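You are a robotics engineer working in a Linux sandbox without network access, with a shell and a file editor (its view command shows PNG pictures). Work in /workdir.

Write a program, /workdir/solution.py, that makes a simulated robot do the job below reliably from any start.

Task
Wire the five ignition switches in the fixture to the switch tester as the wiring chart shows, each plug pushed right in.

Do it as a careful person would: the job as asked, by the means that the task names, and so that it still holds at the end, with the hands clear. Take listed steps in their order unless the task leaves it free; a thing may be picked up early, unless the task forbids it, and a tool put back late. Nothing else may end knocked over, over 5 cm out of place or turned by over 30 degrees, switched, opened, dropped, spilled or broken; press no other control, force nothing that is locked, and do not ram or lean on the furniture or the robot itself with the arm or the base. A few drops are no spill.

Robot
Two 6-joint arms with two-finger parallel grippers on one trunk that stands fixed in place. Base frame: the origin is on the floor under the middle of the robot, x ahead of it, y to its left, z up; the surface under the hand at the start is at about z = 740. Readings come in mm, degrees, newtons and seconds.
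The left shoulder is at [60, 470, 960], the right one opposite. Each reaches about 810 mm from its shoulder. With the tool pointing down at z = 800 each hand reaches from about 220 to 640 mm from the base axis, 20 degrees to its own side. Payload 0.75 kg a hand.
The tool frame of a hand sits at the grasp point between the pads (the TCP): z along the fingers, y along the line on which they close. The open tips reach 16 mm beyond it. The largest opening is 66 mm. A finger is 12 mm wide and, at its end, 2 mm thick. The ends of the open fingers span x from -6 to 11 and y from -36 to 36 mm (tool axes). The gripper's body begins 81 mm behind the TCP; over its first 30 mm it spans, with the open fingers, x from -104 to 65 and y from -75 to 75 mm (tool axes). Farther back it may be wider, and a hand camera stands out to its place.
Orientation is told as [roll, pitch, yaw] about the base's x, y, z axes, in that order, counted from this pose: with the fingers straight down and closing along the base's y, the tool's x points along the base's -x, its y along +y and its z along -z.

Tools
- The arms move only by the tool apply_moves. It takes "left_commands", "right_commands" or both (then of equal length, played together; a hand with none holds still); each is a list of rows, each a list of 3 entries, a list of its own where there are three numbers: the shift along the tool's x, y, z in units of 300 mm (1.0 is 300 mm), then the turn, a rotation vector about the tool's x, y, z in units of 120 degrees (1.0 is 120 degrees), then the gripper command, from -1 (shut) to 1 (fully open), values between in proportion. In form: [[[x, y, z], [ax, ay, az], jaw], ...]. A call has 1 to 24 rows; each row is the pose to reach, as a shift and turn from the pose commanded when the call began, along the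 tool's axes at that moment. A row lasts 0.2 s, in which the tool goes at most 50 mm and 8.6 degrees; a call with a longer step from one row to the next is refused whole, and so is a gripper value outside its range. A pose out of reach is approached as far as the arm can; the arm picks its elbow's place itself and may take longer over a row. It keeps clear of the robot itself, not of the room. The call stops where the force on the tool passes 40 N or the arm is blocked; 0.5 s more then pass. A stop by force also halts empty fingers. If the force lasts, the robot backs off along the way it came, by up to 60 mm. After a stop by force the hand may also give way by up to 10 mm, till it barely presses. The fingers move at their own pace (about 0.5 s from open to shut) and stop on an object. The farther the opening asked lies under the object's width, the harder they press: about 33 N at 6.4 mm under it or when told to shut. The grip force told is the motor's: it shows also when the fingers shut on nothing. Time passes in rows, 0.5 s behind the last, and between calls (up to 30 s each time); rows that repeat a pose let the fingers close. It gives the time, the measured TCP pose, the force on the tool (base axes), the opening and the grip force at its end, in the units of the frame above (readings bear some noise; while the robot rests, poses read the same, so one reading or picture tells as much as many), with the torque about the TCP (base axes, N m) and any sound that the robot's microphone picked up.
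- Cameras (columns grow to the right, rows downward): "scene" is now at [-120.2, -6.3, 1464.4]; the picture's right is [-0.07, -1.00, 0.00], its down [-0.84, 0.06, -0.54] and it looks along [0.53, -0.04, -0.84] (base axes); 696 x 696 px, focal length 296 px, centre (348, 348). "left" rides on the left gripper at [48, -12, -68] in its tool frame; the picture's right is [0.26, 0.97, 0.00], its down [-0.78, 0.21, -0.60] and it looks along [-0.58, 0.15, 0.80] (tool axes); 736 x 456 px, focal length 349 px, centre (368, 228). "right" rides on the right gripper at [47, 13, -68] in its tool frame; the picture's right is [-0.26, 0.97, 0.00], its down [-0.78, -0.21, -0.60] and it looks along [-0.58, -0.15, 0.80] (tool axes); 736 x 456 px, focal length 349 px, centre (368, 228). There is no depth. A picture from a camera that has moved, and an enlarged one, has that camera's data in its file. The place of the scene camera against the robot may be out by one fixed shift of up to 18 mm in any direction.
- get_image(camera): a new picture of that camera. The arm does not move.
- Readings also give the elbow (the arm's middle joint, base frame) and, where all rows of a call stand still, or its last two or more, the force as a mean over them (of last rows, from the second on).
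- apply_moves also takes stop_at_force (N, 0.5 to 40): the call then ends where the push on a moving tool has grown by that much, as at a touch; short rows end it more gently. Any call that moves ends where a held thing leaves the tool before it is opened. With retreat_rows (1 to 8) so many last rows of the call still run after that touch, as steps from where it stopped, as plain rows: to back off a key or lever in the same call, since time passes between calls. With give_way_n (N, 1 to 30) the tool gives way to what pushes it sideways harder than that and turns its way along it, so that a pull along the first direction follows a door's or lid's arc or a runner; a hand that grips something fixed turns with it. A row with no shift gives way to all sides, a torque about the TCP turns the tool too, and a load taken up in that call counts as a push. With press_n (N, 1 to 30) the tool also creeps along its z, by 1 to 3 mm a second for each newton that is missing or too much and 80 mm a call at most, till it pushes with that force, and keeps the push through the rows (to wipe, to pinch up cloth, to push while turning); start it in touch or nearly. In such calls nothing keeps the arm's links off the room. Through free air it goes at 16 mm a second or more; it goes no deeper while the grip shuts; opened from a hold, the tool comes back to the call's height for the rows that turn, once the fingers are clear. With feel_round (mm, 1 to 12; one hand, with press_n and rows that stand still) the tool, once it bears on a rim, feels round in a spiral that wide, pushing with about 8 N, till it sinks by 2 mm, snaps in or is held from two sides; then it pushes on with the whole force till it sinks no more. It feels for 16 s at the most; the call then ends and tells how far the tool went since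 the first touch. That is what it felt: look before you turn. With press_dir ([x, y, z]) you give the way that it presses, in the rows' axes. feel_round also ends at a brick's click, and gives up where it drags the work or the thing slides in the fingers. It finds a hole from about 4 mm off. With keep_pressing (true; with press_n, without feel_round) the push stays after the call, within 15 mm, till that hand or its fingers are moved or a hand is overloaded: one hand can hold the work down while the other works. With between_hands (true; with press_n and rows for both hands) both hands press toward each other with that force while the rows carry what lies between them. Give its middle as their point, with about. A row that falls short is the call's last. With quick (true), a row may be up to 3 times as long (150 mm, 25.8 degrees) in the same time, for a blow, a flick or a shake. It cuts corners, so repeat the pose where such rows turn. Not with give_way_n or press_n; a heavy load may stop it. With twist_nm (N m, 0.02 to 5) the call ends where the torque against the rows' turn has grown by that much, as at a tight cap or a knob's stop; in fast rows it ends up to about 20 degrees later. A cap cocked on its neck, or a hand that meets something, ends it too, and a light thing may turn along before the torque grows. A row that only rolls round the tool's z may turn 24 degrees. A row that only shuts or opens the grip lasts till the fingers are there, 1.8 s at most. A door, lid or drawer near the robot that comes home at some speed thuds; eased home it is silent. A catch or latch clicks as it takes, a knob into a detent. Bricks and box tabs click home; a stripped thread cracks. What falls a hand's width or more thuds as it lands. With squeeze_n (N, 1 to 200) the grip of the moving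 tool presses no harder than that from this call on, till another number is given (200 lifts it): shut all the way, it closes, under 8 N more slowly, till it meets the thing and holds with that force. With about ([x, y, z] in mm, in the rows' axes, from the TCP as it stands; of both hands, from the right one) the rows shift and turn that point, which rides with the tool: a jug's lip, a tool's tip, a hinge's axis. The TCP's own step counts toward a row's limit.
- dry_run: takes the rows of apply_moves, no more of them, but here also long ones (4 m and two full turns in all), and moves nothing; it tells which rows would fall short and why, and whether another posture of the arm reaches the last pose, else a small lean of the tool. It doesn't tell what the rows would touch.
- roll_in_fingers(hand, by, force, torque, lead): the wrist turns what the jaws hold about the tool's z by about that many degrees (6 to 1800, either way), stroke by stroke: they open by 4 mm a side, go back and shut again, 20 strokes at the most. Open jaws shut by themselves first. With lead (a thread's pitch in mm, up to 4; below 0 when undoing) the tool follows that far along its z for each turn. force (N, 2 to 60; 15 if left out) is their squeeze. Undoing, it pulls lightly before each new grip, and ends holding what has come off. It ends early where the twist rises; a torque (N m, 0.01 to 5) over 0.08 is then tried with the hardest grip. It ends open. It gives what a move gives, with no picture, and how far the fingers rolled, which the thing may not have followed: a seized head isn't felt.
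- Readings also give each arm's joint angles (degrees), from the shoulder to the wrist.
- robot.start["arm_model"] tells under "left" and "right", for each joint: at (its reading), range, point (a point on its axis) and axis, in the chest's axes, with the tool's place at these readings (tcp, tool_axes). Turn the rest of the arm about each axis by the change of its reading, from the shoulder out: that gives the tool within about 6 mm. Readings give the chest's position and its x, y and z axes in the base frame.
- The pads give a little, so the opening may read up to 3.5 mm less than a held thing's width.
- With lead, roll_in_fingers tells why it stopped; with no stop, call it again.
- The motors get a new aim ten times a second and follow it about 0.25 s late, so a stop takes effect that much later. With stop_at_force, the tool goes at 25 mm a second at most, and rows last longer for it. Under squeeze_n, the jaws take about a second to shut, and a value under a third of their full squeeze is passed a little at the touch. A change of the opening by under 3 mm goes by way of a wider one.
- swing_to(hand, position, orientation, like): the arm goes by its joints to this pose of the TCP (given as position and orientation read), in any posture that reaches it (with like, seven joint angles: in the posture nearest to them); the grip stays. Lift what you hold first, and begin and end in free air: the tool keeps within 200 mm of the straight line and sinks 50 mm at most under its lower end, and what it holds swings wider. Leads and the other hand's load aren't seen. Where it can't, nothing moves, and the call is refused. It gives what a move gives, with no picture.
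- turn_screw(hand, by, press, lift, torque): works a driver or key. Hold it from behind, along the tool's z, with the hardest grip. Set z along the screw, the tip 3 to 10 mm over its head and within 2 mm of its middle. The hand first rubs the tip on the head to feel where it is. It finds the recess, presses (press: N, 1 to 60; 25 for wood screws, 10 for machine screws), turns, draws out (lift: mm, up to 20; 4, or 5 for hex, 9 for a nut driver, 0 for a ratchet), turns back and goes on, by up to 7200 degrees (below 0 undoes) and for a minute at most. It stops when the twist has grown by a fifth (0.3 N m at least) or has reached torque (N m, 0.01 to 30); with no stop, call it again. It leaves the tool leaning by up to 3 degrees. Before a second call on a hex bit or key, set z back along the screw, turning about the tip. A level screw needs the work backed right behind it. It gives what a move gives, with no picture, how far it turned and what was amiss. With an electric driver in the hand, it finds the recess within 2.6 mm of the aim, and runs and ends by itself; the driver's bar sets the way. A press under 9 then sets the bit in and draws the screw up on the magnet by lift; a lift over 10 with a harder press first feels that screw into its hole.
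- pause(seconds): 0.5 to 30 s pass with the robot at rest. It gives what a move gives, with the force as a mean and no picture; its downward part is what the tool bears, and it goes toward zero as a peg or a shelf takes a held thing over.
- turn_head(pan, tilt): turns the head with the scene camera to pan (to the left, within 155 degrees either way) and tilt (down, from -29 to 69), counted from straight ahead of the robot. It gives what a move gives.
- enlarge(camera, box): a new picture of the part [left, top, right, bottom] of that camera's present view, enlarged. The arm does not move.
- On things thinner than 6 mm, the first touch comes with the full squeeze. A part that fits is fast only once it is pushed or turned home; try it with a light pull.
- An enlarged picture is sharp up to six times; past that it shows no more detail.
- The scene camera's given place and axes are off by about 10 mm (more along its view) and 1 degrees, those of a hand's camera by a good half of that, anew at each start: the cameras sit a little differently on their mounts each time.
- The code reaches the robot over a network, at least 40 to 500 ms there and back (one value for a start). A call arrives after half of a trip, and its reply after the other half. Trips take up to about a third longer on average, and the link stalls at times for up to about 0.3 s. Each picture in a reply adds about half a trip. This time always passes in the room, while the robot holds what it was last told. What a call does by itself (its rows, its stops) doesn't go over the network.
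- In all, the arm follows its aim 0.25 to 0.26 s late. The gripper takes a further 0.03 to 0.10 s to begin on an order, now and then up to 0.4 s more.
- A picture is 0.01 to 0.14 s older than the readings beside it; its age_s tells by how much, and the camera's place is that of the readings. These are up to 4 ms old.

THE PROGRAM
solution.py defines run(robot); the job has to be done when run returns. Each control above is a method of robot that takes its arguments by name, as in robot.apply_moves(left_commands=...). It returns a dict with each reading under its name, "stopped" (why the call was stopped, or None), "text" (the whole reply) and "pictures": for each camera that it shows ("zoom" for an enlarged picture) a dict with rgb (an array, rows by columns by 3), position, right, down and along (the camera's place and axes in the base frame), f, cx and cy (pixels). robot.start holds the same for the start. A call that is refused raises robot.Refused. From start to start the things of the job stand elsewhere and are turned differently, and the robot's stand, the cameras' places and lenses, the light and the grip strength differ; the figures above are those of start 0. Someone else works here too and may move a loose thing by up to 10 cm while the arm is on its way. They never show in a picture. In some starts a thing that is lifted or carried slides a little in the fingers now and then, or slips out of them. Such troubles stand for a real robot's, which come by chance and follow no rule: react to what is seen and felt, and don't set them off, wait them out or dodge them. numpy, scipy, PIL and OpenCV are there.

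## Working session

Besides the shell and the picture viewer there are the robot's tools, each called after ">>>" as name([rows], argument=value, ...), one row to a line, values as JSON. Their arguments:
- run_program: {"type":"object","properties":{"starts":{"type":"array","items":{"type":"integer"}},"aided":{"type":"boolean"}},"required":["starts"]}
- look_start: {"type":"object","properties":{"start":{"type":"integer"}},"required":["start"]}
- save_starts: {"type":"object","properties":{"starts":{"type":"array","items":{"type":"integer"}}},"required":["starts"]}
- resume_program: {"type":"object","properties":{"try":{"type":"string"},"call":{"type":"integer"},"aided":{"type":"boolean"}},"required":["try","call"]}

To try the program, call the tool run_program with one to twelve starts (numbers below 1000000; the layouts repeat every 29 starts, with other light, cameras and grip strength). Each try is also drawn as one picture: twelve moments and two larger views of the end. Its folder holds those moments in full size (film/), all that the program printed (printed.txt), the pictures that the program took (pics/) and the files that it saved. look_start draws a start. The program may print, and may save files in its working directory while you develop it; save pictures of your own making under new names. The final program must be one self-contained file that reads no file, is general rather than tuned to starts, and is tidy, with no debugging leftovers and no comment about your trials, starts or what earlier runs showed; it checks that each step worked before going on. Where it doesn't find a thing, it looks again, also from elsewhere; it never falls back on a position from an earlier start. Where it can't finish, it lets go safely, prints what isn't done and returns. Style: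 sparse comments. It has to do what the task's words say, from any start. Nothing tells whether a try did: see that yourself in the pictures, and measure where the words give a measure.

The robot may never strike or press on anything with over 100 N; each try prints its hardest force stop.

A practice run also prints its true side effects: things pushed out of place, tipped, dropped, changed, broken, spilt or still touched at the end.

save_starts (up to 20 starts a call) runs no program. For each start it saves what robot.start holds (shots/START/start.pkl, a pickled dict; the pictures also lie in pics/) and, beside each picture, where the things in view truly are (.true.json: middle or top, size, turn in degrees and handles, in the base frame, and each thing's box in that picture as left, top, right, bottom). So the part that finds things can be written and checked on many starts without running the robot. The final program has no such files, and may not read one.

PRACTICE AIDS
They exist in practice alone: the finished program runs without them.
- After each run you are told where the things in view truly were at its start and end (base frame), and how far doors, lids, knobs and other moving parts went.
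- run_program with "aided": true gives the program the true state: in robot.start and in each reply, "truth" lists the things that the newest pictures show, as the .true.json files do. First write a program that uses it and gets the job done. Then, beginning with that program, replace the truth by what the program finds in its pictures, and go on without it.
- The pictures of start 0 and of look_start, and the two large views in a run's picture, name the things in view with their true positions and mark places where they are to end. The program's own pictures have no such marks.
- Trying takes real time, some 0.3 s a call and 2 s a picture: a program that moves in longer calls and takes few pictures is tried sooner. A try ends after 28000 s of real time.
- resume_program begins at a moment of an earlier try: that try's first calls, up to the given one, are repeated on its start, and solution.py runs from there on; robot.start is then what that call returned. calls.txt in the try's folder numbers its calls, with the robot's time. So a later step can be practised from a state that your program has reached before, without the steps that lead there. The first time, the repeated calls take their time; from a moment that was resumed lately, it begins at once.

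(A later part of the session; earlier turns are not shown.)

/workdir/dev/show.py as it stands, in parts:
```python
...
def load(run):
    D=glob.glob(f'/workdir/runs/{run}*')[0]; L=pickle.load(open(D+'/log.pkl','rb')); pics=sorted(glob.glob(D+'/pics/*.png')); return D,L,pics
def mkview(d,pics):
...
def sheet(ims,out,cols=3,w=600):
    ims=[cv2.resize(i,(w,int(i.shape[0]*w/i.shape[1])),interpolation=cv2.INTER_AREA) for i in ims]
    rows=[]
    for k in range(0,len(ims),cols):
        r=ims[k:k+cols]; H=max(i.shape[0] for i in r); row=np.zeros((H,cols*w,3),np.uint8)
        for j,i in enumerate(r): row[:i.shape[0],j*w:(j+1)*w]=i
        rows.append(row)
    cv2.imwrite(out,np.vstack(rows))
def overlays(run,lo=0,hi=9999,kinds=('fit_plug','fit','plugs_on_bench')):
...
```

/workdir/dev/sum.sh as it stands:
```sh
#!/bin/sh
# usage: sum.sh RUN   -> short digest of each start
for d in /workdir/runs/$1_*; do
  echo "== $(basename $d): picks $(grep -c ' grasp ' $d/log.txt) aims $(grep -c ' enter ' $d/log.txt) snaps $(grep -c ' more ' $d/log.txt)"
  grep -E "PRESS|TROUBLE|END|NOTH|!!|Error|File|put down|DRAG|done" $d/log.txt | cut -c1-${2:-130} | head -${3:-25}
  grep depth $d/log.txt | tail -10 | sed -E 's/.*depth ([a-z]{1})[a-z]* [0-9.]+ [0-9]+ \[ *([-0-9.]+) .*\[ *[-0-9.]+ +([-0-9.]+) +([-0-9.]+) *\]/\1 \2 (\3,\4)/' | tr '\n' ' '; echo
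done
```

>>> run_program(starts=[2,3,5,6,7,11,15,18,23,28])

```text
start 2: the program ran to its end; ended at 1220 s after 581 calls; force stops 10, the hardest at 61 N; side effects: none; picture: runs/015_start2/film.png
truly, at the start (base frame, mm): red lead middle [338.0, -113.0, 743.0]; red plug middle [308.0, 157.0, 746.0], turned -98.0 degrees; red plug middle [367.0, -383.0, 746.0], turned -25.0 degrees; yellow lead middle [465.0, -134.0, 744.0]; yellow plug middle [403.0, 128.0, 747.0], turned -68.0 degrees; yellow plug middle [510.0, -401.0, 746.0], turned -171.0 degrees; green lead middle [263.0, -148.0, 743.0]; green plug middle [275.0, 124.0, 746.0], turned -147.0 degrees; green plug middle [252.0, -419.0, 746.0], turned -72.0 degrees; blue lead middle [427.0, 53.0, 744.0]; blue plug middle [464.0, 320.0, 746.0], turned -40.0 degrees; blue plug middle [410.0, -211.0, 746.0], turned -161.0 degrees; white lead middle [420.0, -46.0, 743.0]; white plug middle [447.0, 221.0, 746.0], turned -25.0 degrees; white plug middle [380.0, -312.0, 746.0], turned -98.0 degrees; switch fixture middle [538.0, 140.0, 797.0], turned -90.0 degrees
truly, at the end (base frame, mm): red lead middle [328.0, -50.0, 745.0]; red plug middle [310.0, 209.0, 746.0], turned -154.0 degrees; red plug middle [421.0, -241.0, 753.0], turned -40.0 degrees; yellow lead middle [270.0, 318.0, 748.0]; yellow plug middle [299.0, 57.0, 750.0], turned -2.0 degrees; green lead middle [237.0, -80.0, 742.0]; green plug middle [273.0, 129.0, 747.0], turned 57.0 degrees; green plug middle [387.0, -257.0, 749.0], turned 22.0 degrees; blue lead middle [300.0, 57.0, 758.0]; blue plug middle [480.0, 90.0, 779.0], turned -41.0 degrees; blue plug middle [348.0, -54.0, 748.0], turned -72.0 degrees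; white lead middle [338.0, 70.0, 760.0]; white plug middle [480.0, 40.0, 780.0], turned 40.0 degrees; white plug middle [405.0, -27.0, 782.0], turned -159.0 degrees; dial hub middle [333.0, -550.0, 745.0], turned -90.0 degrees; dial hub middle [398.0, -562.0, 745.0], turned -90.0 degrees

start 3: the program ran to its end; ended at 921 s after 454 calls; force stops 4, the hardest at 60 N; side effects: none; picture: runs/015_start3/film.png
truly, at the start (base frame, mm): red lead middle [375.0, -166.0, 743.0]; red plug middle [335.0, 103.0, 746.0], turned -90.0 degrees; red plug middle [422.0, -434.0, 746.0], turned -48.0 degrees; yellow lead middle [457.0, -110.0, 743.0]; yellow plug middle [443.0, 162.0, 746.0], turned -25.0 degrees; yellow plug middle [471.0, -381.0, 746.0], turned 180.0 degrees; green lead middle [298.0, -98.0, 743.0]; green plug middle [316.0, 173.0, 746.0], turned -167.0 degrees; green plug middle [280.0, -369.0, 746.0], turned -109.0 degrees; blue lead middle [402.0, 72.0, 743.0]; blue plug middle [395.0, 343.0, 746.0], turned 84.0 degrees; blue plug middle [440.0, -194.0, 746.0], turned 164.0 degrees; white lead middle [365.0, -17.0, 744.0]; white plug middle [325.0, 250.0, 746.0], turned -116.0 degrees; white plug middle [402.0, -282.0, 747.0], turned -80.0 degrees; switch fixture middle [526.0, 145.0, 797.0], turned -91.0 degrees
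truly, at the end (base frame, mm): red lead middle [378.0, 43.0, 760.0]; red plug middle [470.0, 246.0, 780.0], turned -91.0 degrees; red plug middle [481.0, -130.0, 780.0], turned 165.0 degrees; yellow lead middle [387.0, 3.0, 760.0]; yellow plug middle [469.0, 196.0, 781.0], turned -8.0 degrees; yellow plug middle [480.0, -80.0, 781.0], turned 55.0 degrees; green lead middle [433.0, 39.0, 785.0]; green plug middle [468.0, 146.0, 780.0], turned 84.0 degrees; green plug middle [445.0, -207.0, 755.0], turned -17.0 degrees; blue lead middle [372.0, -89.0, 757.0]; blue plug middle [467.0, 96.0, 780.0], turned -34.0 degrees; blue plug middle [481.0, -280.0, 780.0], turned -91.0 degrees; white lead middle [359.0, -25.0, 756.0]; white plug middle [466.0, 47.0, 780.0], turned 31.0 degrees; white plug middle [480.0, -180.0, 779.0], turned -178.0 degrees; switch tester middle [539.0, -180.0, 797.0], turned -90.0 degrees

start 5: the program ran to its end; ended at 566 s after 332 calls; force stops 0; side effects: none; picture: runs/015_start5/film.png
truly, at the start (base frame, mm): red lead middle [430.0, -43.0, 744.0]; red plug middle [344.0, 204.0, 746.0], turned -44.0 degrees; red plug middle [420.0, -305.0, 746.0], turned 12.0 degrees; yellow lead middle [486.0, 59.0, 743.0]; yellow plug middle [474.0, 331.0, 746.0], turned -27.0 degrees; yellow plug middle [498.0, -212.0, 746.0], turned -180.0 degrees; green lead middle [322.0, -96.0, 743.0]; green plug middle [333.0, 164.0, 747.0], turned -110.0 degrees; green plug middle [338.0, -363.0, 746.0], turned -70.0 degrees; blue lead middle [399.0, 74.0, 743.0]; blue plug middle [406.0, 333.0, 746.0], turned -113.0 degrees; blue plug middle [402.0, -186.0, 746.0], turned -107.0 degrees; white lead middle [312.0, 68.0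, 744.0]; white plug middle [304.0, 336.0, 746.0], turned -143.0 degrees; white plug middle [305.0, -200.0, 746.0], turned -69.0 degrees; switch tester middle [588.0, -130.0, 797.0], turned -90.0 degrees
truly, at the end (base frame, mm): red lead middle [422.0, 83.0, 758.0]; red plug middle [507.0, 291.0, 780.0], turned -90.0 degrees; red plug middle [530.0, -80.0, 779.0], turned 159.0 degrees; yellow lead middle [412.0, 65.0, 755.0]; yellow plug middle [512.0, 241.0, 780.0], turned -32.0 degrees; yellow plug middle [531.0, -30.0, 780.0], turned -96.0 degrees; green lead middle [418.0, 10.0, 762.0]; green plug middle [517.0, 192.0, 780.0], turned 46.0 degrees; green plug middle [531.0, -180.0, 780.0], turned 163.0 degrees; blue lead middle [430.0, -30.0, 757.0]; blue plug middle [522.0, 142.0, 780.0], turned 78.0 degrees; blue plug middle [531.0, -230.0, 780.0], turned 121.0 degrees; white lead middle [341.0, 76.0, 747.0]; white plug middle [303.0, 340.0, 746.0], turned 52.0 degrees; white plug middle [318.0, -185.0, 746.0], turned -167.0 degrees; dial hub middle [383.0, -500.0, 745.0], turned -90.0 degrees

start 6: the program ran to its end; ended at 659 s after 382 calls; force stops 0; side effects: none; picture: runs/015_start6/film.png
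truly, at the start (base frame, mm): red lead middle [354.0, -59.0, 744.0]; red plug middle [403.0, 209.0, 746.0], turned -107.0 degrees; red plug middle [311.0, -327.0, 746.0], turned 62.0 degrees; yellow lead middle [471.0, -38.0, 743.0]; yellow plug middle [493.0, 233.0, 746.0], turned -76.0 degrees; yellow plug middle [449.0, -309.0, 746.0], turned -169.0 degrees; green lead middle [308.0, 50.0, 743.0]; green plug middle [307.0, 322.0, 746.0], turned -155.0 degrees; green plug middle [308.0, -222.0, 746.0], turned -100.0 degrees; blue lead middle [423.0, 89.0, 743.0]; blue plug middle [419.0, 361.0, 746.0], turned -36.0 degrees; blue plug middle [427.0, -182.0, 746.0], turned -125.0 degrees; white lead middle [369.0, 37.0, 743.0]; white plug middle [371.0, 306.0, 746.0], turned -107.0 degrees; white plug middle [364.0, -233.0, 746.0], turned -81.0 degrees; switch fixture middle [570.0, 224.0, 797.0], turned -86.0 degrees
truly, at the end (base frame, mm): red lead middle [409.0, 137.0, 756.0]; red plug middle [505.0, 320.0, 780.0], turned 89.0 degrees; red plug middle [531.0, -30.0, 780.0], turned -96.0 degrees; yellow lead middle [412.0, 95.0, 763.0]; yellow plug middle [509.0, 270.0, 780.0], turned -86.0 degrees; yellow plug middle [531.0, 20.0, 780.0], turned -92.0 degrees; green lead middle [408.0, 41.0, 760.0]; green plug middle [512.0, 220.0, 780.0], turned 66.0 degrees; green plug middle [531.0, -130.0, 780.0], turned 101.0 degrees; blue lead middle [420.0, 11.0, 757.0]; blue plug middle [515.0, 171.0, 780.0], turned -22.0 degrees; blue plug middle [531.0, -180.0, 780.0], turned -91.0 degrees; white lead middle [392.0, 16.0, 755.0]; white plug middle [519.0, 121.0, 780.0], turned 21.0 degrees; white plug middle [531.0, -80.0, 780.0], turned 98.0 degrees; dial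 hub middle [383.0, -450.0, 745.0], turned -90.0 degrees

start 7: the program ran to its end; ended at 664 s after 350 calls; force stops 0; side effects: none; picture: runs/015_start7/film.png
truly, at the start (base frame, mm): red lead middle [395.0, -16.0, 744.0]; red plug middle [382.0, 255.0, 746.0], turned 133.0 degrees; red plug middle [393.0, -287.0, 746.0], turned 64.0 degrees; yellow lead middle [486.0, 96.0, 744.0]; yellow plug middle [475.0, 368.0, 746.0], turned 119.0 degrees; yellow plug middle [505.0, -175.0, 746.0], turned 37.0 degrees; green lead middle [326.0, -34.0, 743.0]; green plug middle [294.0, 236.0, 746.0], turned -137.0 degrees; green plug middle [359.0, -303.0, 746.0], turned -57.0 degrees; blue lead middle [489.0, 41.0, 743.0]; blue plug middle [505.0, 308.0, 746.0], turned -98.0 degrees; blue plug middle [433.0, -223.0, 746.0], turned 17.0 degrees; white lead middle [408.0, 87.0, 744.0]; white plug middle [398.0, 357.0, 746.0], turned -62.0 degrees; white plug middle [428.0, -179.0, 746.0], turned 178.0 degrees; switch tester middle [588.0, -80.0, 797.0], turned -90.0 degrees
truly, at the end (base frame, mm): red lead middle [413.0, 134.0, 757.0]; red plug middle [515.0, 313.0, 779.0], turned 75.0 degrees; red plug middle [530.0, -30.0, 779.0], turned -96.0 degrees; yellow lead middle [408.0, 98.0, 756.0]; yellow plug middle [516.0, 263.0, 780.0], turned -72.0 degrees; yellow plug middle [530.0, 20.0, 780.0], turned -91.0 degrees; green lead middle [410.0, 42.0, 760.0]; green plug middle [516.0, 213.0, 780.0], turned 3.0 degrees; green plug middle [531.0, -130.0, 780.0], turned 97.0 degrees; blue lead middle [429.0, 13.0, 754.0]; blue plug middle [517.0, 163.0, 780.0], turned 90.0 degrees; blue plug middle [531.0, -180.0, 780.0], turned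 -178.0 degrees; white lead middle [400.0, 45.0, 755.0]; white plug middle [517.0, 113.0, 780.0], turned -42.0 degrees; white plug middle [530.0, -80.0, 780.0], turned 166.0 degrees; dial hub middle [383.0, -450.0, 745.0], turned -90.0 degrees

start 11: the program ran to its end; ended at 792 s after 397 calls; force stops 0; side effects: none; picture: runs/015_start11/film.png
truly, at the start (base frame, mm): red lead middle [358.0, -113.0, 743.0]; red plug middle [333.0, 157.0, 746.0], turned -66.0 degrees; red plug middle [387.0, -383.0, 746.0], turned -27.0 degrees; yellow lead middle [445.0, -107.0, 743.0]; yellow plug middle [437.0, 165.0, 746.0], turned -13.0 degrees; yellow plug middle [457.0, -378.0, 746.0], turned 125.0 degrees; green lead middle [332.0, -181.0, 744.0]; green plug middle [368.0, 88.0, 747.0], turned -102.0 degrees; green plug middle [310.0, -451.0, 746.0], turned 87.0 degrees; blue lead middle [454.0, 23.0, 743.0]; blue plug middle [434.0, 294.0, 746.0], turned 86.0 degrees; blue plug middle [468.0, -248.0, 746.0], turned 97.0 degrees; white lead middle [289.0, -31.0, 743.0]; white plug middle [301.0, 241.0, 746.0], turned -146.0 degrees; white plug middle [278.0, -302.0, 746.0], turned -52.0 degrees; switch tester middle [538.0, -180.0, 797.0], turned -90.0 degrees
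truly, at the end (base frame, mm): red lead middle [364.0, 35.0, 762.0]; red plug middle [449.0, 242.0, 780.0], turned -85.0 degrees; red plug middle [480.0, -130.0, 780.0], turned 178.0 degrees; yellow lead middle [356.0, 13.0, 756.0]; yellow plug middle [453.0, 193.0, 780.0], turned 60.0 degrees; yellow plug middle [480.0, -80.0, 780.0], turned 155.0 degrees; green lead middle [375.0, -36.0, 758.0]; green plug middle [457.0, 143.0, 780.0], turned 95.0 degrees; green plug middle [481.0, -230.0, 780.0], turned 97.0 degrees; blue lead middle [387.0, -72.0, 757.0]; blue plug middle [462.0, 93.0, 780.0], turned 80.0 degrees; blue plug middle [481.0, -280.0, 780.0], turned -90.0 degrees; white lead middle [352.0, -34.0, 760.0]; white plug middle [466.0, 43.0, 780.0], turned 38.0 degrees; white plug middle [480.0, -180.0, 780.0], turned 158.0 degrees; dial hub middle [333.0, -550.0, 745.0], turned -90.0 degrees

start 15: the program ran to its end; ended at 643 s after 457 calls; force stops 0; side effects: none; picture: runs/015_start15/film.png
truly, at the start (base frame, mm): red lead middle [361.0, -149.0, 744.0]; red plug middle [292.0, 111.0, 746.0], turned -58.0 degrees; red plug middle [403.0, -415.0, 746.0], turned -62.0 degrees; yellow lead middle [475.0, -54.0, 743.0]; yellow plug middle [480.0, 217.0, 746.0], turned -73.0 degrees; yellow plug middle [470.0, -326.0, 746.0], turned -166.0 degrees; green lead middle [344.0, -8.0, 743.0]; green plug middle [393.0, 253.0, 746.0], turned -153.0 degrees; green plug middle [304.0, -274.0, 746.0], turned 102.0 degrees; blue lead middle [502.0, 29.0, 743.0]; blue plug middle [499.0, 301.0, 746.0], turned -61.0 degrees; blue plug middle [505.0, -242.0, 746.0], turned -103.0 degrees; white lead middle [398.0, -54.0,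 744.0]; white plug middle [346.0, 209.0, 746.0], turned -90.0 degrees; white plug middle [415.0, -322.0, 746.0], turned -83.0 degrees; switch tester middle [588.0, -180.0, 797.0], turned -90.0 degrees
truly, at the end (base frame, mm): red lead middle [429.0, 38.0, 762.0]; red plug middle [530.0, 240.0, 780.0], turned -90.0 degrees; red plug middle [531.0, -130.0, 780.0], turned 115.0 degrees; yellow lead middle [418.0, 17.0, 755.0]; yellow plug middle [530.0, 190.0, 780.0], turned 18.0 degrees; yellow plug middle [531.0, -80.0, 780.0], turned 97.0 degrees; green lead middle [425.0, -36.0, 760.0]; green plug middle [530.0, 140.0, 780.0], turned 83.0 degrees; green plug middle [531.0, -230.0, 780.0], turned 98.0 degrees; blue lead middle [442.0, -74.0, 758.0]; blue plug middle [530.0, 90.0, 780.0], turned 77.0 degrees; blue plug middle [531.0, -280.0, 780.0], turned -90.0 degrees; white lead middle [415.0, -61.0, 759.0]; white plug middle [530.0, 40.0, 780.0], turned -85.0 degrees; white plug middle [531.0, -180.0, 780.0], turned -114.0 degrees; dial hub middle [383.0, -550.0, 745.0], turned -90.0 degrees

start 18: the program ran to its end; ended at 866 s after 441 calls; force stops 0; side effects: none; picture: runs/015_start18/film.png
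truly, at the start (base frame, mm): red lead middle [410.0, 32.0, 743.0]; red plug middle [379.0, 300.0, 746.0], turned 142.0 degrees; red plug middle [416.0, -239.0, 746.0], turned 93.0 degrees; yellow lead middle [371.0, -37.0, 743.0]; yellow plug middle [415.0, 231.0, 746.0], turned -84.0 degrees; yellow plug middle [327.0, -305.0, 746.0], turned 144.0 degrees; green lead middle [278.0, 55.0, 743.0]; green plug middle [280.0, 327.0, 746.0], turned -145.0 degrees; green plug middle [276.0, -217.0, 746.0], turned -70.0 degrees; blue lead middle [451.0, 128.0, 743.0]; blue plug middle [391.0, 393.0, 746.0], turned 105.0 degrees; blue plug middle [510.0, -137.0, 746.0], turned 124.0 degrees; white lead middle [342.0, 109.0, 743.0]; white plug middle [351.0, 381.0, 746.0], turned -164.0 degrees; white plug middle [333.0, -162.0, 746.0], turned -29.0 degrees; switch tester middle [588.0, -80.0, 797.0], turned -90.0 degrees
truly, at the end (base frame, mm): red lead middle [409.0, 151.0, 754.0]; red plug middle [487.0, 343.0, 780.0], turned 85.0 degrees; red plug middle [530.0, -30.0, 779.0], turned -99.0 degrees; yellow lead middle [396.0, 117.0, 757.0]; yellow plug middle [487.0, 293.0, 780.0], turned 81.0 degrees; yellow plug middle [530.0, 20.0, 780.0], turned -91.0 degrees; green lead middle [405.0, 55.0, 762.0]; green plug middle [488.0, 244.0, 779.0], turned 74.0 degrees; green plug middle [530.0, -130.0, 779.0], turned 172.0 degrees; blue lead middle [418.0, 23.0, 759.0]; blue plug middle [488.0, 193.0, 780.0], turned -31.0 degrees; blue plug middle [530.0, -180.0, 779.0], turned -33.0 degrees; white lead middle [379.0, 24.0, 755.0]; white plug middle [488.0, 144.0, 779.0], turned 12.0 degrees; white plug middle [530.0, -80.0, 780.0], turned 154.0 degrees; dial hub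 middle [383.0, -450.0, 745.0], turned -90.0 degrees

start 23: the program ran to its end; ended at 913 s after 497 calls; force stops 0; side effects: none; picture: runs/015_start23/film.png
truly, at the start (base frame, mm): red lead middle [445.0, 43.0, 743.0]; red plug middle [435.0, 315.0, 746.0], turned -104.0 degrees; red plug middle [455.0, -228.0, 746.0], turned -40.0 degrees; yellow lead middle [434.0, -113.0, 743.0]; yellow plug middle [429.0, 158.0, 746.0], turned -71.0 degrees; yellow plug middle [440.0, -385.0, 746.0], turned -164.0 degrees; green lead middle [319.0, -179.0, 744.0]; green plug middle [254.0, 78.0, 746.0], turned 103.0 degrees; green plug middle [393.0, -437.0, 746.0], turned 55.0 degrees; blue lead middle [357.0, -56.0, 744.0]; blue plug middle [360.0, 215.0, 746.0], turned -71.0 degrees; blue plug middle [351.0, -328.0, 747.0], turned -91.0 degrees; white lead middle [296.0, 5.0, 743.0]; white plug middle [310.0, 275.0, 746.0], turned -110.0 degrees; white plug middle [279.0, -262.0, 746.0], turned -121.0 degrees; switch fixture middle [512.0, 127.0, 797.0], turned -92.0 degrees
truly, at the end (base frame, mm): red lead middle [364.0, 49.0, 755.0]; red plug middle [457.0, 229.0, 780.0], turned 82.0 degrees; red plug middle [480.0, -130.0, 780.0], turned 153.0 degrees; yellow lead middle [355.0, 19.0, 761.0]; yellow plug middle [456.0, 179.0, 780.0], turned -91.0 degrees; yellow plug middle [480.0, -80.0, 780.0], turned -179.0 degrees; green lead middle [358.0, -53.0, 757.0]; green plug middle [455.0, 129.0, 780.0], turned 36.0 degrees; green plug middle [480.0, -230.0, 780.0], turned 99.0 degrees; blue lead middle [361.0, -95.0, 756.0]; blue plug middle [453.0, 79.0, 780.0], turned 51.0 degrees; blue plug middle [480.0, -280.0, 780.0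], turned 98.0 degrees; white lead middle [334.0, -74.0, 757.0]; white plug middle [452.0, 29.0, 780.0], turned 30.0 degrees; white plug middle [480.0, -180.0, 780.0], turned 115.0 degrees; dial hub middle [333.0, -550.0, 745.0], turned -90.0 degrees

start 28: the program ran to its end; ended at 909 s after 536 calls; force stops 0; side effects: none; picture: runs/015_start28/film.png
truly, at the start (base frame, mm): red lead middle [300.0, -130.0, 743.0]; red plug middle [375.0, 89.0, 747.0], turned -151.0 degrees; red plug middle [343.0, -391.0, 746.0], turned -37.0 degrees; yellow lead middle [430.0, -21.0, 743.0]; yellow plug middle [439.0, 250.0, 750.0], turned 177.0 degrees; yellow plug middle [423.0, -293.0, 746.0], turned 26.0 degrees; green lead middle [348.0, 23.0, 743.0]; green plug middle [332.0, 292.0, 746.0], turned -91.0 degrees; green plug middle [360.0, -245.0, 746.0], turned 13.0 degrees; blue lead middle [422.0, 80.0, 743.0]; blue plug middle [442.0, 351.0, 746.0], turned -63.0 degrees; blue plug middle [401.0, -191.0, 746.0], turned -119.0 degrees; white lead middle [234.0, -95.0, 743.0]; white plug middle [223.0, 176.0, 746.0], turned -142.0 degrees; white plug middle [245.0, -367.0, 746.0], turned -47.0 degrees; switch fixture middle [527.0, 131.0, 797.0], turned -86.0 degrees
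truly, at the end (base frame, mm): red lead middle [369.0, 32.0, 758.0]; red plug middle [462.0, 226.0, 780.0], turned 28.0 degrees; red plug middle [481.0, -130.0, 780.0], turned 103.0 degrees; yellow lead middle [359.0, 5.0, 757.0]; yellow plug middle [466.0, 176.0, 780.0], turned 48.0 degrees; yellow plug middle [481.0, -80.0, 780.0], turned 126.0 degrees; green lead middle [364.0, -53.0, 762.0]; green plug middle [469.0, 127.0, 780.0], turned 46.0 degrees; green plug middle [481.0, -230.0, 780.0], turned 90.0 degrees; blue lead middle [383.0, -78.0, 758.0]; blue plug middle [472.0, 77.0, 780.0], turned 17.0 degrees; blue plug middle [481.0, -280.0, 780.0], turned -90.0 degrees; white lead middle [282.0, -47.0, 751.0]; white plug middle [219.0, 194.0, 746.0], turned 2.0 degrees; white plug middle [481.0, -180.0, 780.0], turned -122.0 degrees; dial hub middle [333.0, -550.0, 745.0], turned -90.0 degrees
```

```bash
cd /workdir
dev/sum.sh 015 110 12
```

```text
== 015_start11: picks 10 aims 13 snaps 11
[60] PRESS [('blue', 1)]
[127] END []
r 0.1 (-0.,-0.2) y 0.2 (-2.1,-0.2) g -0.2 (-1.,0.1) b -0.1 (-0.5,0.1) w 0.3 (-3.,-1.3) r -0.2 (-0.8,0.3) y -0.1 (-1.2,0.8) g -0.4 (-0.3,-0.2) b -0.5 (-0.3,-1.6) w -0.4 (-1.7,0.6) 
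== 015_start15: picks 10 aims 11 snaps 11
[110] PRESS [('yellow', 1)]
[125] END []
r 0.3 (-3.4,-0.7) y -0. (-2.7,-0.2) g -0.1 (-1.4,-0.6) b 0.2 (-3.,-0.3) w -0. (-2.1,-0.7) r -0.4 (0.1,0.4) y -0.4 (0.9,0.1) g -0.6 (1.,-0.9) b -0.4 (0.3,-0.8) w -0.3 (-0.1,0.2) 
== 015_start18: picks 10 aims 22 snaps 10
[140] END []
r -0.1 (-0.3,0.3) y 0.2 (-1.4,-0.3) g -0.3 (0.5,-0.) b -0.2 (-0.4,0.4) w 0.2 (-1.8,-0.6) r -0.5 (0.7,-0.8) y -0.2 (1.4,0.5) g -0.5 (-2.4,0.) b -0.6 (0.9,-1.5) w 0.3 (-1.7,0.3) 
== 015_start2: picks 11 aims 11 snaps 4
[62] TROUBLE the left hand can't get at the yellow plug
[84]   put down [390.  200.  747.9] 70
[84] TROUBLE the yellow plug did not go in
   !! call 270 t 487.0 None ['heard: thud']
[89] TROUBLE the yellow plug is not where it was
[94] TROUBLE the yellow plug is not where it was
[101]   put down [ 370.  -110.   747.9] 70
   !! call 302 t 550.3 None ['heard: pop']
[101] TROUBLE the blue plug lies badly in the fingers
   !! call 314 t 577.5 stopped in row 6 (right hand): the force on the tool passed its limit at 40 N (the read
[107] TROUBLE the right arm was stopped: stopped in row 6 (right hand): the force on the tool passed its limit
   !! call 326 t 602.1 stopped in row 6 (right hand): the force on the tool passed its limit at 46 N (the read
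b -0.4 (-3.3,-0.9) w 0.3 (-3.2,-1.3) b -0.4 (-3.3,-0.9) w 0.3 (-3.2,-1.3) b -0.4 (-3.4,-1.) w 0.3 (-3.2,-1.3) b -0.4 (-3.5,-1.) w 0.3 (-3.2,-1.3) b -0.4 (-3.5,-0.9) w 0.3 (-3.3,-1.3) 
== 015_start23: picks 12 aims 10 snaps 10
[93]   put down [360.  130.  747.9] 45
[93] TROUBLE the green plug lies badly in the fingers
[100]   put down [360.  130.  747.9] 45
[100] TROUBLE the green plug lies badly in the fingers
[132] END []
r -0.2 (-0.7,-0.1) y 0.1 (-2.7,-0.5) g -0.5 (0.9,0.1) b -0.1 (-0.6,-0.) w 0.2 (-2.9,-0.6) r -0.2 (-1.,-0.3) y -0.2 (-2.,0.9) g -0.3 (-1.3,-0.1) b -0.4 (-1.,-0.8) w -0. (-1.6,0.7) 
== 015_start28: picks 11 aims 9 snaps 10
[54]   put down [370.   90.  747.9] 70
[54] TROUBLE the red plug lies badly in the fingers
[108] PRESS [('green', 0)]
[127] TROUBLE the white plug is not in the fingers
[132] TROUBLE the white plug is not where it was
[139] NOTHING
[139] END [('white', 0)]
w -0.1 (-1.9,0.3) r -0.1 (-1.9,0.) y 0.1 (-2.8,-0.2) g -0.4 (0.8,0.3) b -0. (-2.,-0.5) r -0. (-0.5,0.2) y -0.1 (-1.6,1.) g -0.4 (1.1,-0.4) b -0.2 (0.8,-0.5) w -0.1 (-2.,0.4) 
== 015_start3: picks 11 aims 10 snaps 11
   !! call 29 t 76.2 stopped in row 4 (right hand): the force on the tool passed its limit at 56 N (the readin
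[19] TROUBLE the right arm was stopped: stopped in row 4 (right hand): the force on the tool passed its limit 
   !! call 38 t 100.3 stopped in row 4 (right hand): the force on the tool passed its limit at 60 N (the readi
[24] TROUBLE the right arm was stopped: stopped in row 4 (right hand): the force on the tool passed its limit 
   !! call 47 t 126.2 stopped in row 4 (right hand): the force on the tool passed its limit at 47 N (the readi
[29] TROUBLE the right arm was stopped: stopped in row 4 (right hand): the force on the tool passed its limit 
   !! call 56 t 151.5 stopped in row 4 (right hand): the force on the tool passed its limit at 53 N (the readi
[34] TROUBLE the right arm was stopped: stopped in row 4 (right hand): the force on the tool passed its limit 
[71]   put down [ 330.  -280.   747.9] 70
[71] TROUBLE the white plug lies badly in the fingers
   !! call 393 t 756.2 None ['heard: pop']
[143] PRESS [('green', 0)]
w -0.5 (-0.1,-1.8) r 0.1 (-1.1,0.1) y -0.3 (2.,-0.2) g -0.4 (1.3,0.1) b 0.2 (-1.,-0.1) w -0.2 (-1.6,-0.9) r -0.2 (-1.1,-0.6) y -0.4 (1.6,0.2) b 0.1 (-1.4,-0.2) w -0.6 (-2.3,-0.5) 
== 015_start5: picks 10 aims 8 snaps 8
[21]   put down [ 300.  -210.   747.9] 70
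[21] TROUBLE the yellow plug lies badly in the fingers
[28]   put down [ 300.  -210.   747.9] 70
[28] TROUBLE the yellow plug lies badly in the fingers
[117] NOTHING
[117] END [('white', 0), ('white', 1)]
g -0.5 (-0.6,-0.2) b -0.2 (0.2,-0.8) r 0.3 (-2.2,-0.7) y 0.2 (-2.4,-0.3) g 0.3 (-2.7,-0.4) b 0.5 (-2.6,-0.7) r -0.5 (-1.9,-0.3) y -0.1 (-1.7,0.4) g -0.5 (-0.8,-0.3) b -0.2 (0.8,-1.) 
== 015_start6: picks 10 aims 13 snaps 10
[125] END []
r -0. (-1.6,-0.5) y 0.2 (-1.,-0.2) g -0.2 (0.6,0.1) b -0.3 (-0.5,-0.6) w 0.2 (-1.4,-0.3) r -0.5 (-0.1,-0.2) y -0.6 (0.4,0.8) g -0.4 (1.4,-0.1) b -0.5 (0.8,-1.) w 0. (-0.9,0.3) 
== 015_start7: picks 10 aims 11 snaps 10
[119] END []
r 0.1 (-3.2,-0.9) y 0.4 (-2.5,-0.1) g -0.2 (-1.5,-0.6) b 0.3 (-2.3,-0.5) w 0.5 (-2.6,-1.2) r -0.2 (-2.,-0.) y -0. (-1.,0.4) g -0.4 (1.5,-0.4) b -0.4 (0.8,-0.4) w 0.2 (-3.6,0.1) 
```

```bash
cd /workdir && grep -v -E "depth|face" runs/015_start3/log.txt | cut -c1-140 | sed -n '1,7p'; echo ...; grep -v -E "depth|face|aim|push|sight" runs/015_start3/log.txt | cut -c1-140 | tail -24; cd dev; python - <<'EOF'
from show import *
D,L,pics=load('015_start3')
n=lambda i:int(pics[i].split('/')[-1].split('_')[0])
o=lambda i,j:overlays('015_start3',n(i),n(j))
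ims=o(17,17)+o(18,19)+o(141,141)+o(144,144)+[cv2.imread(pics[-2])]
sheet(ims,'/workdir/view/a.png',3,560)
EOF
```

```text
[18] yellow 1 [ 467.4 -379.5  746.4] -92
[19]   lying 0.89 67 [-0.3 -1.4 -1.1] [-7.1  0.7  4.2]
   !! call 29 t 76.2 stopped in row 4 (right hand): the force on the tool passed its limit at 56 N (the readings are from after the stop); t
[19] TROUBLE the right arm was stopped: stopped in row 4 (right hand): the force on the tool passed its limit at 56 N (the readings are from
[23] yellow 1 [ 467.4 -379.5  746.4] -92
[24]   lying 0.94 66 [ 0.1 -1.7 -1.2] [-7.9 -0.6  3.9]
   !! call 38 t 100.3 stopped in row 4 (right hand): the force on the tool passed its limit at 60 N (the readings are from after the stop); 
...
[156] green 1 [ 448.2 -207.8  746.4] -100
[157]   lying 0.53 12 [-6.1  1.6  1.3] [ 6.8 -1.1 18.6]
[157] TROUBLE the green plug is not where it was
   !! call 454 t 921.0 None ['right hand out of reach, approached as far as the arm can: row 2 (row 2: joint 6 at its end (1 is at the shoul
Traceback (most recent call last):
  File "solution.py", line 6, in run
    try: M.run(hooks.Spy(robot))
         ~~~~~^^^^^^^^^^^^^^^^^^
  File "/workdir/dev/main.py", line 1387, in run
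    wire(bench)
    ~~~~^^^^^^^
  File "/workdir/dev/main.py", line 1377, in wire
    let_go(arm)
    ~~~~~~^^^^^
  File "/workdir/dev/main.py", line 1274, in let_go
    arm.move(shifted(tool, 25 * Z - 15 * tool[:3, 2]), shifted(tool, [back, 0, max(40, 900 - tool[2, 3])]), hold=0)
    ~~~~~~~~^^^^^^^^^^^^^^^^^^^^^^^^^^^^^^^^^^^^^^^^^^^^^^^^^^^^^^^^^^^^^^^^^^^^^^^^^^^^^^^^^^^^^^^^^^^^^^^^^^^^^^^
  File "/workdir/dev/main.py", line 763, in move
  File "/workdir/dev/hooks.py", line 21, in play
  File "/workdir/dev/main.py", line 731, in play
    raise Trouble(f"the {self.side} arm was stopped: {reply['stopped'] or 'out of reach'}")
main.Trouble: the right arm was stopped: out of reach
```

View /workdir/view/a.png

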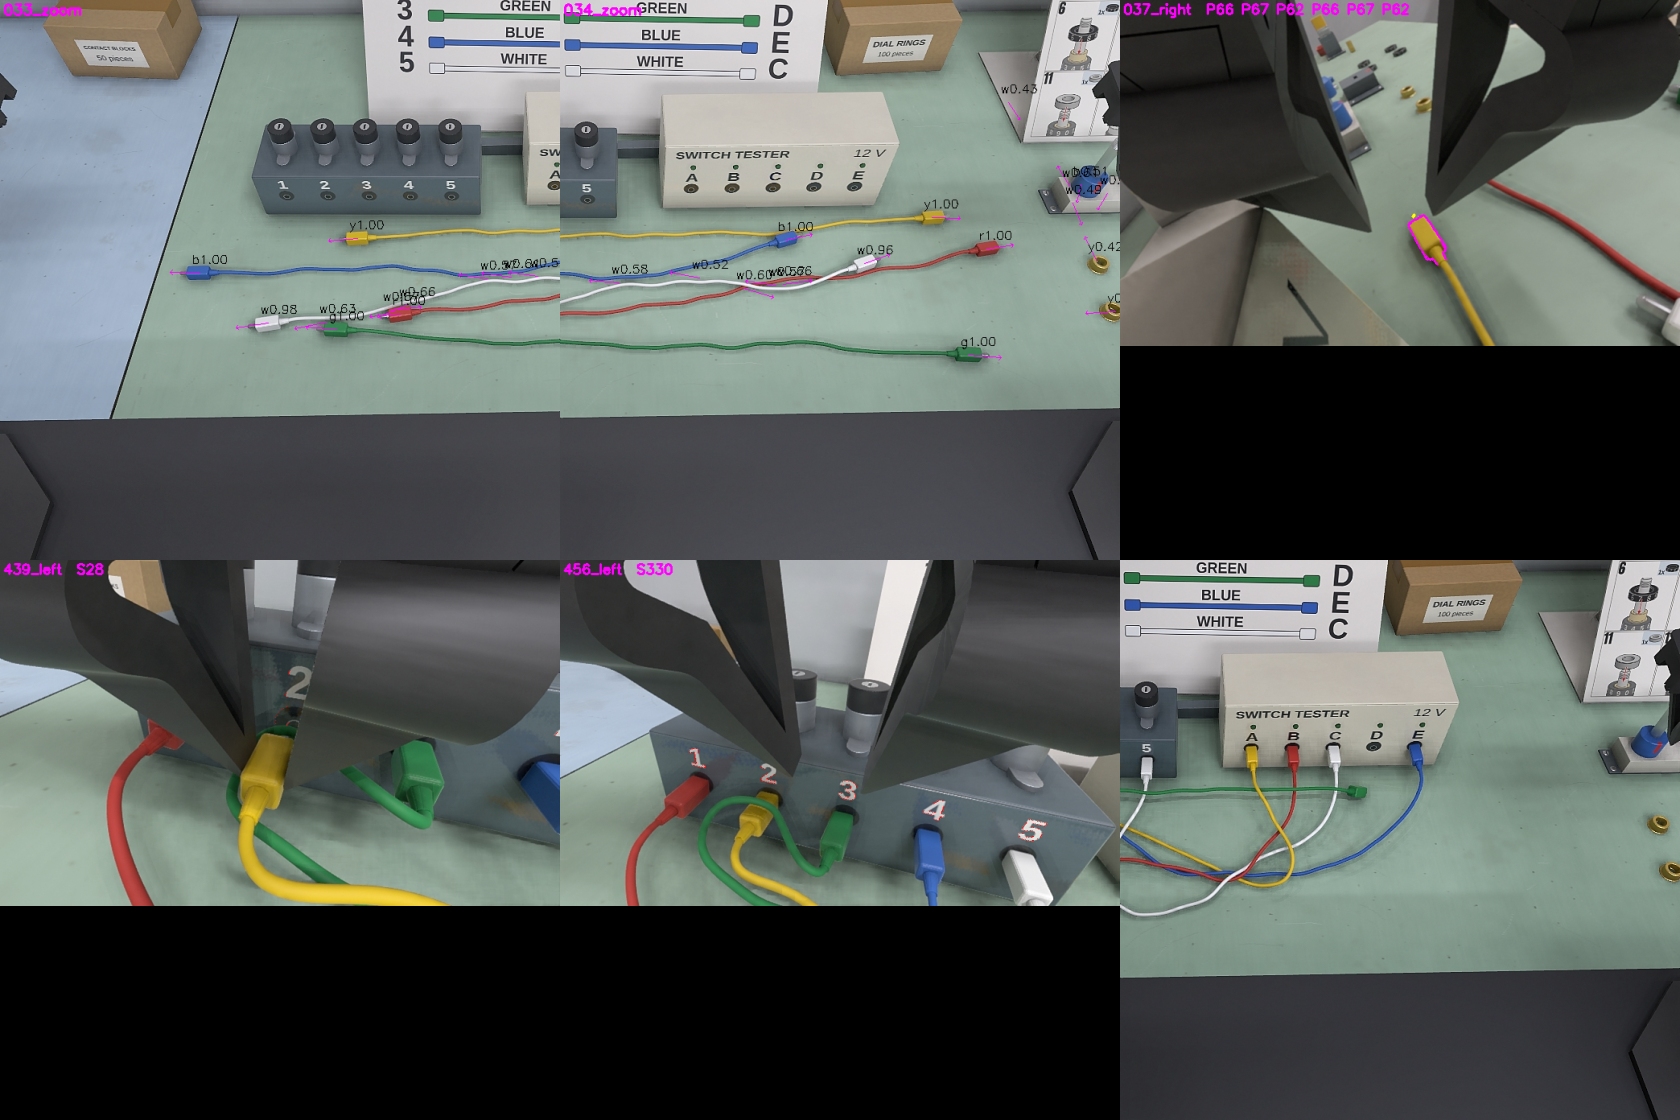

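```bash
cd /workdir && grep -v -E "depth|face|aim|push|sight|more|!!" runs/015_start2/log.txt | cut -c1-120 | sed -n '1,200p' | grep -v "^\[[0-9]*\]   down" | awk 'NR>14 && NR<62'; cd dev; cat >> show.py <<'EOF'
EOF
cat > ov.py <<'EOF'
from show import *
run=sys.argv[1]; D,L,pics=load(run)
n=lambda i:int(pics[i].split('/')[-1].split('_')[0])
ims=[]
for a in sys.argv[4:]:
    i=int(a.rstrip('r')); o=[] if a.endswith('r') else overlays(run,n(i),n(i))
    if not o:
        im=cv2.imread(pics[i]); o=[np.ascontiguousarray(im[::-1,::-1]) if im.shape[0]==456 else im]
    cv2.putText(o[0],f'[{i}]',(4,44),0,0.7,(0,255,255),2); ims+=o
sheet(ims,'/workdir/view/a.png',int(sys.argv[2]),int(sys.argv[3]))
EOF
python ov.py 015_start2 4 450 17 18 61 62 87r 88r 100r 104r
```

```text
[33]   lying 0.93 64 [ 1.8 -0.3 -0.2] [0.5 2.3 3. ]
[34]   lying 1.00 66 [ 0.2 -0.1 -0.5] [ 0.3 -3.   0.7]
[34]   grasp 0.0 24 0 0 0 err [ 2.  -0.9 -1. ] [-6.5 -6.2  5.2]
[35]   held 42 [-0.2 -0.2 -3.5] [-0.5  0.7  0.7] gap 12.1
[37]   held 50 [-1. -0. -3.] [ 0.2  2.2 -0.2] gap 12.0
[38]   enter [-8.   0.6 -0.4] [-7.4 -3.1  2.4]
[42] white 0 [442.2 232.9 746.4] 84
[43]   lying 0.94 74 [-1.  -2.5  0.7] [-0.6 -1.1 -1.5]
[44]   lying 1.00 75 [-0.1  0.1 -0.1] [1.3 2.3 0.3]
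[44]   grasp 2.0 19 0 0 -12 err [-0.2  0.7 -1.7] [-5.5  4.7  3. ]
[45]   held 40 [ 0.9 -0.1 -0.6] [ 0.2 -1.2 -1.1] gap 11.9
[47]   held 50 [ 0.7 -0.1 -0.5] [-0.1 -1.1 -0.3] gap 11.8
[48]   enter [-9.5 -0.1  0.2] [-9.8 10.4  3.8]
[52]   weak yellow 0.59 [ 498.5 -272.6  746.4]
[52] white 1 [ 375.1 -293.6  746.4] -124
[53]   lying 0.80 58 [ 2.  -0.4  0. ] [1.4 0.7 5.1]
[54]   lying 0.93 63 [ 0.2  0.7 -0. ] [-1.1 -0.3  0.1]
[54]   grasp 0.0 17 0 0 0 err [ 0.3 -0.8 -2.3] [-1.  -1.   2.3]
[55]   held 38 [ 0.  -0.1 -0.6] [ 0.2 -0.4  0.3] gap 11.7
[57]   held 45 [-1.1  0.1  0. ] [ 0.1  0.3 -0.5] gap 11.7
[58]   enter [-8.2  0.2  0. ] [-10.   -5.7   4.3]
[62]   weak yellow 0.59 [ 498.5 -272.6  746.4]
[62] yellow 1 [ 498.5 -272.6  746.4] -56
[62] TROUBLE the left hand can't get at the yellow plug
[66] yellow 0 [329.8  81.8 746.4] 140
[67]   lying 1.00 63 [-2.1  0.2  0.3] [-2.2  1.6 -0.7]
[68]   lying 1.00 62 [ 0.2 -0.   0.3] [ 0.2  0.4 -0.1]
[68]   grasp 1.0 20 0 0 0 err [-0.5 -0.4 -2.4] [ 1.6 -2.   0.6]
[69]   held 50 [ 0.3 -0.   0.9] [-0.1  1.  -0.1] gap 11.8
[71]   held 26 [-0.6 -0.3  2.8] [ 1.  -4.2 -3.7] gap 12.0
[73]   held 23 [-0.6 -0.4  3.2] [ 1.  -5.8 -3.1] gap 11.8
[74]   enter [-9.8  0.5 -1.2] [-15.6  -5.    2.2]
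[75]   held 25 [-0.6 -0.4  2.8] [ 1.  -4.3 -3.3] gap 11.8
[76]   enter [-10.    0.7  -1.5] [-11.8  -4.1   1.5]
[77]   held 26 [-0.6 -0.4  2.8] [ 0.9 -4.3 -3.4] gap 11.8
[78]   enter [-9.8  0.3 -2.4] [-13.2  -2.2   2.6]
[79]   held 26 [-0.6 -0.4  2.9] [ 1.  -4.2 -3.5] gap 11.8
[80]   enter [-9.6  0.5 -1.9] [-14.   -1.8   2.1]
[81]   held 26 [-0.6 -0.4  2.9] [ 1.  -4.  -3.4] gap 11.8
[82]   enter [-9.5  0.1 -2.2] [-9.8 -2.4  4.1]
[83]   held 26 [-0.6 -0.4  2.8] [ 1.  -3.8 -3.5] gap 11.8
[84]   enter [-9.7  0.4 -1.4] [-12.2   0.3   2.9]
[84]   put down [390.  200.  747.9] 70
[84] TROUBLE the yellow plug did not go in
[88]   weak red 0.85 [306.1 164.2 746.4]
[88]   weak yellow 0.59 [313.6 147.8 746.4]
[88]   weak green 0.85 [273.5 129.  746.4]
```

View /workdir/view/a.png

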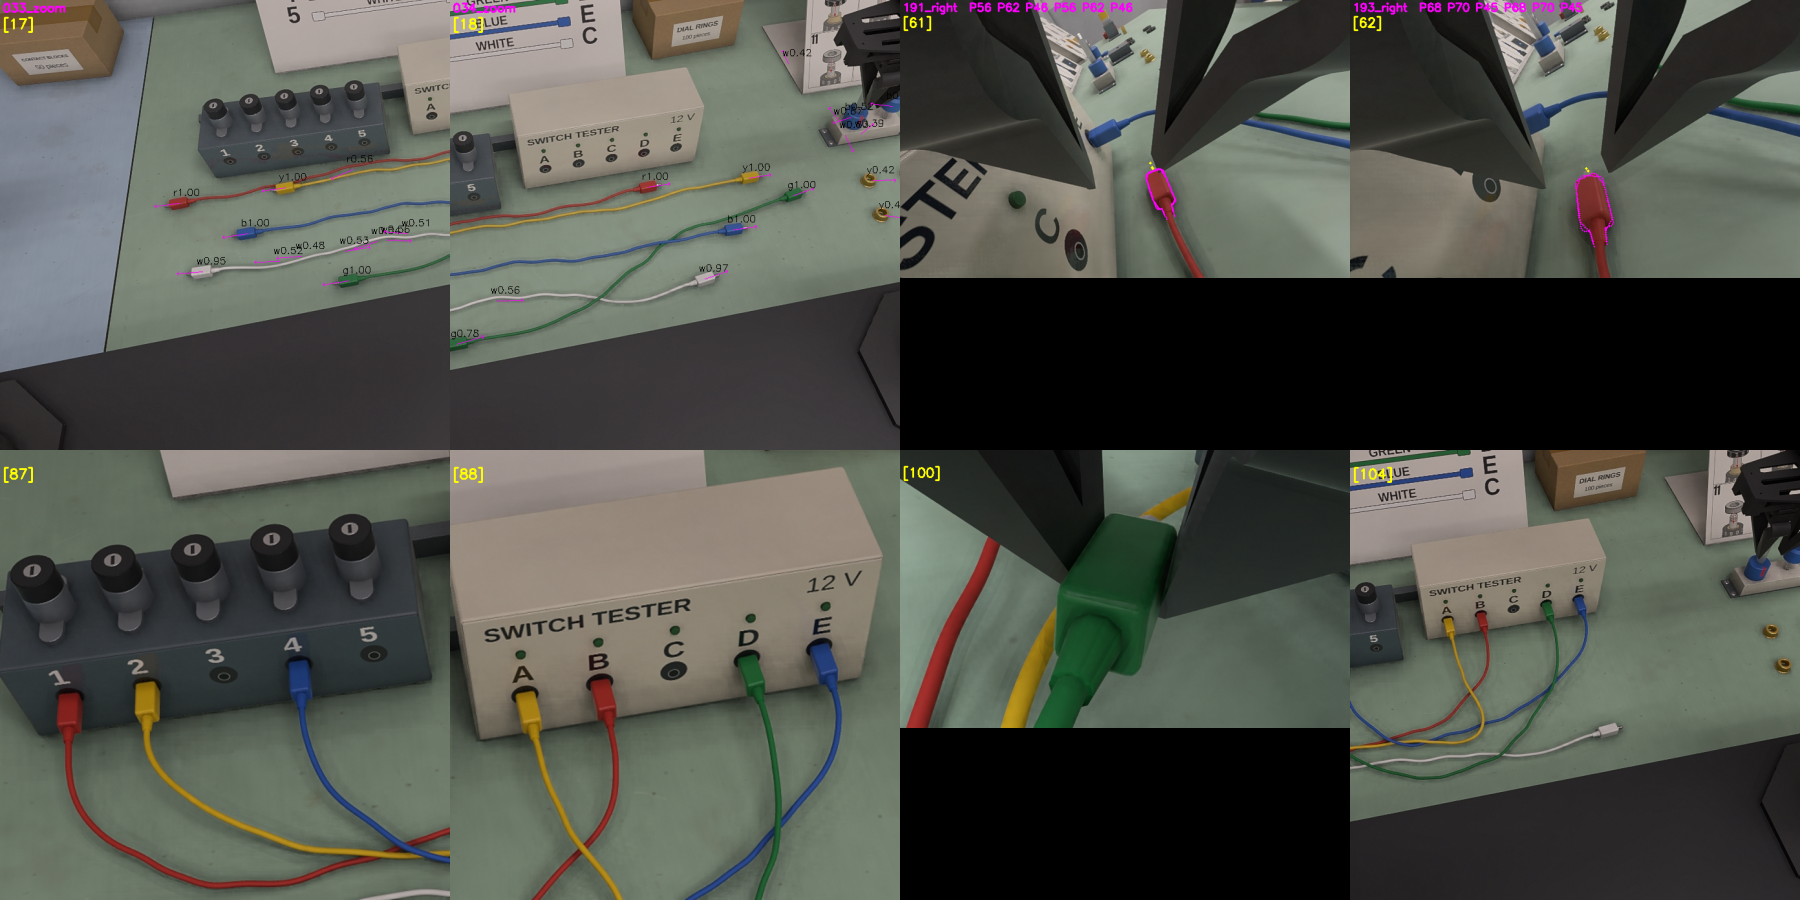

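```bash
cd /workdir/dev && sed -i "s#D=glob.glob(f'/workdir/runs/{run}\*')\[0\]#D=sorted(glob.glob(f'/workdir/runs/{run}*'))[0]#" show.py && python ov.py 015_start2 4 450 17 18 62 65r 70r 73 87 88
```

```text
(no output)
```

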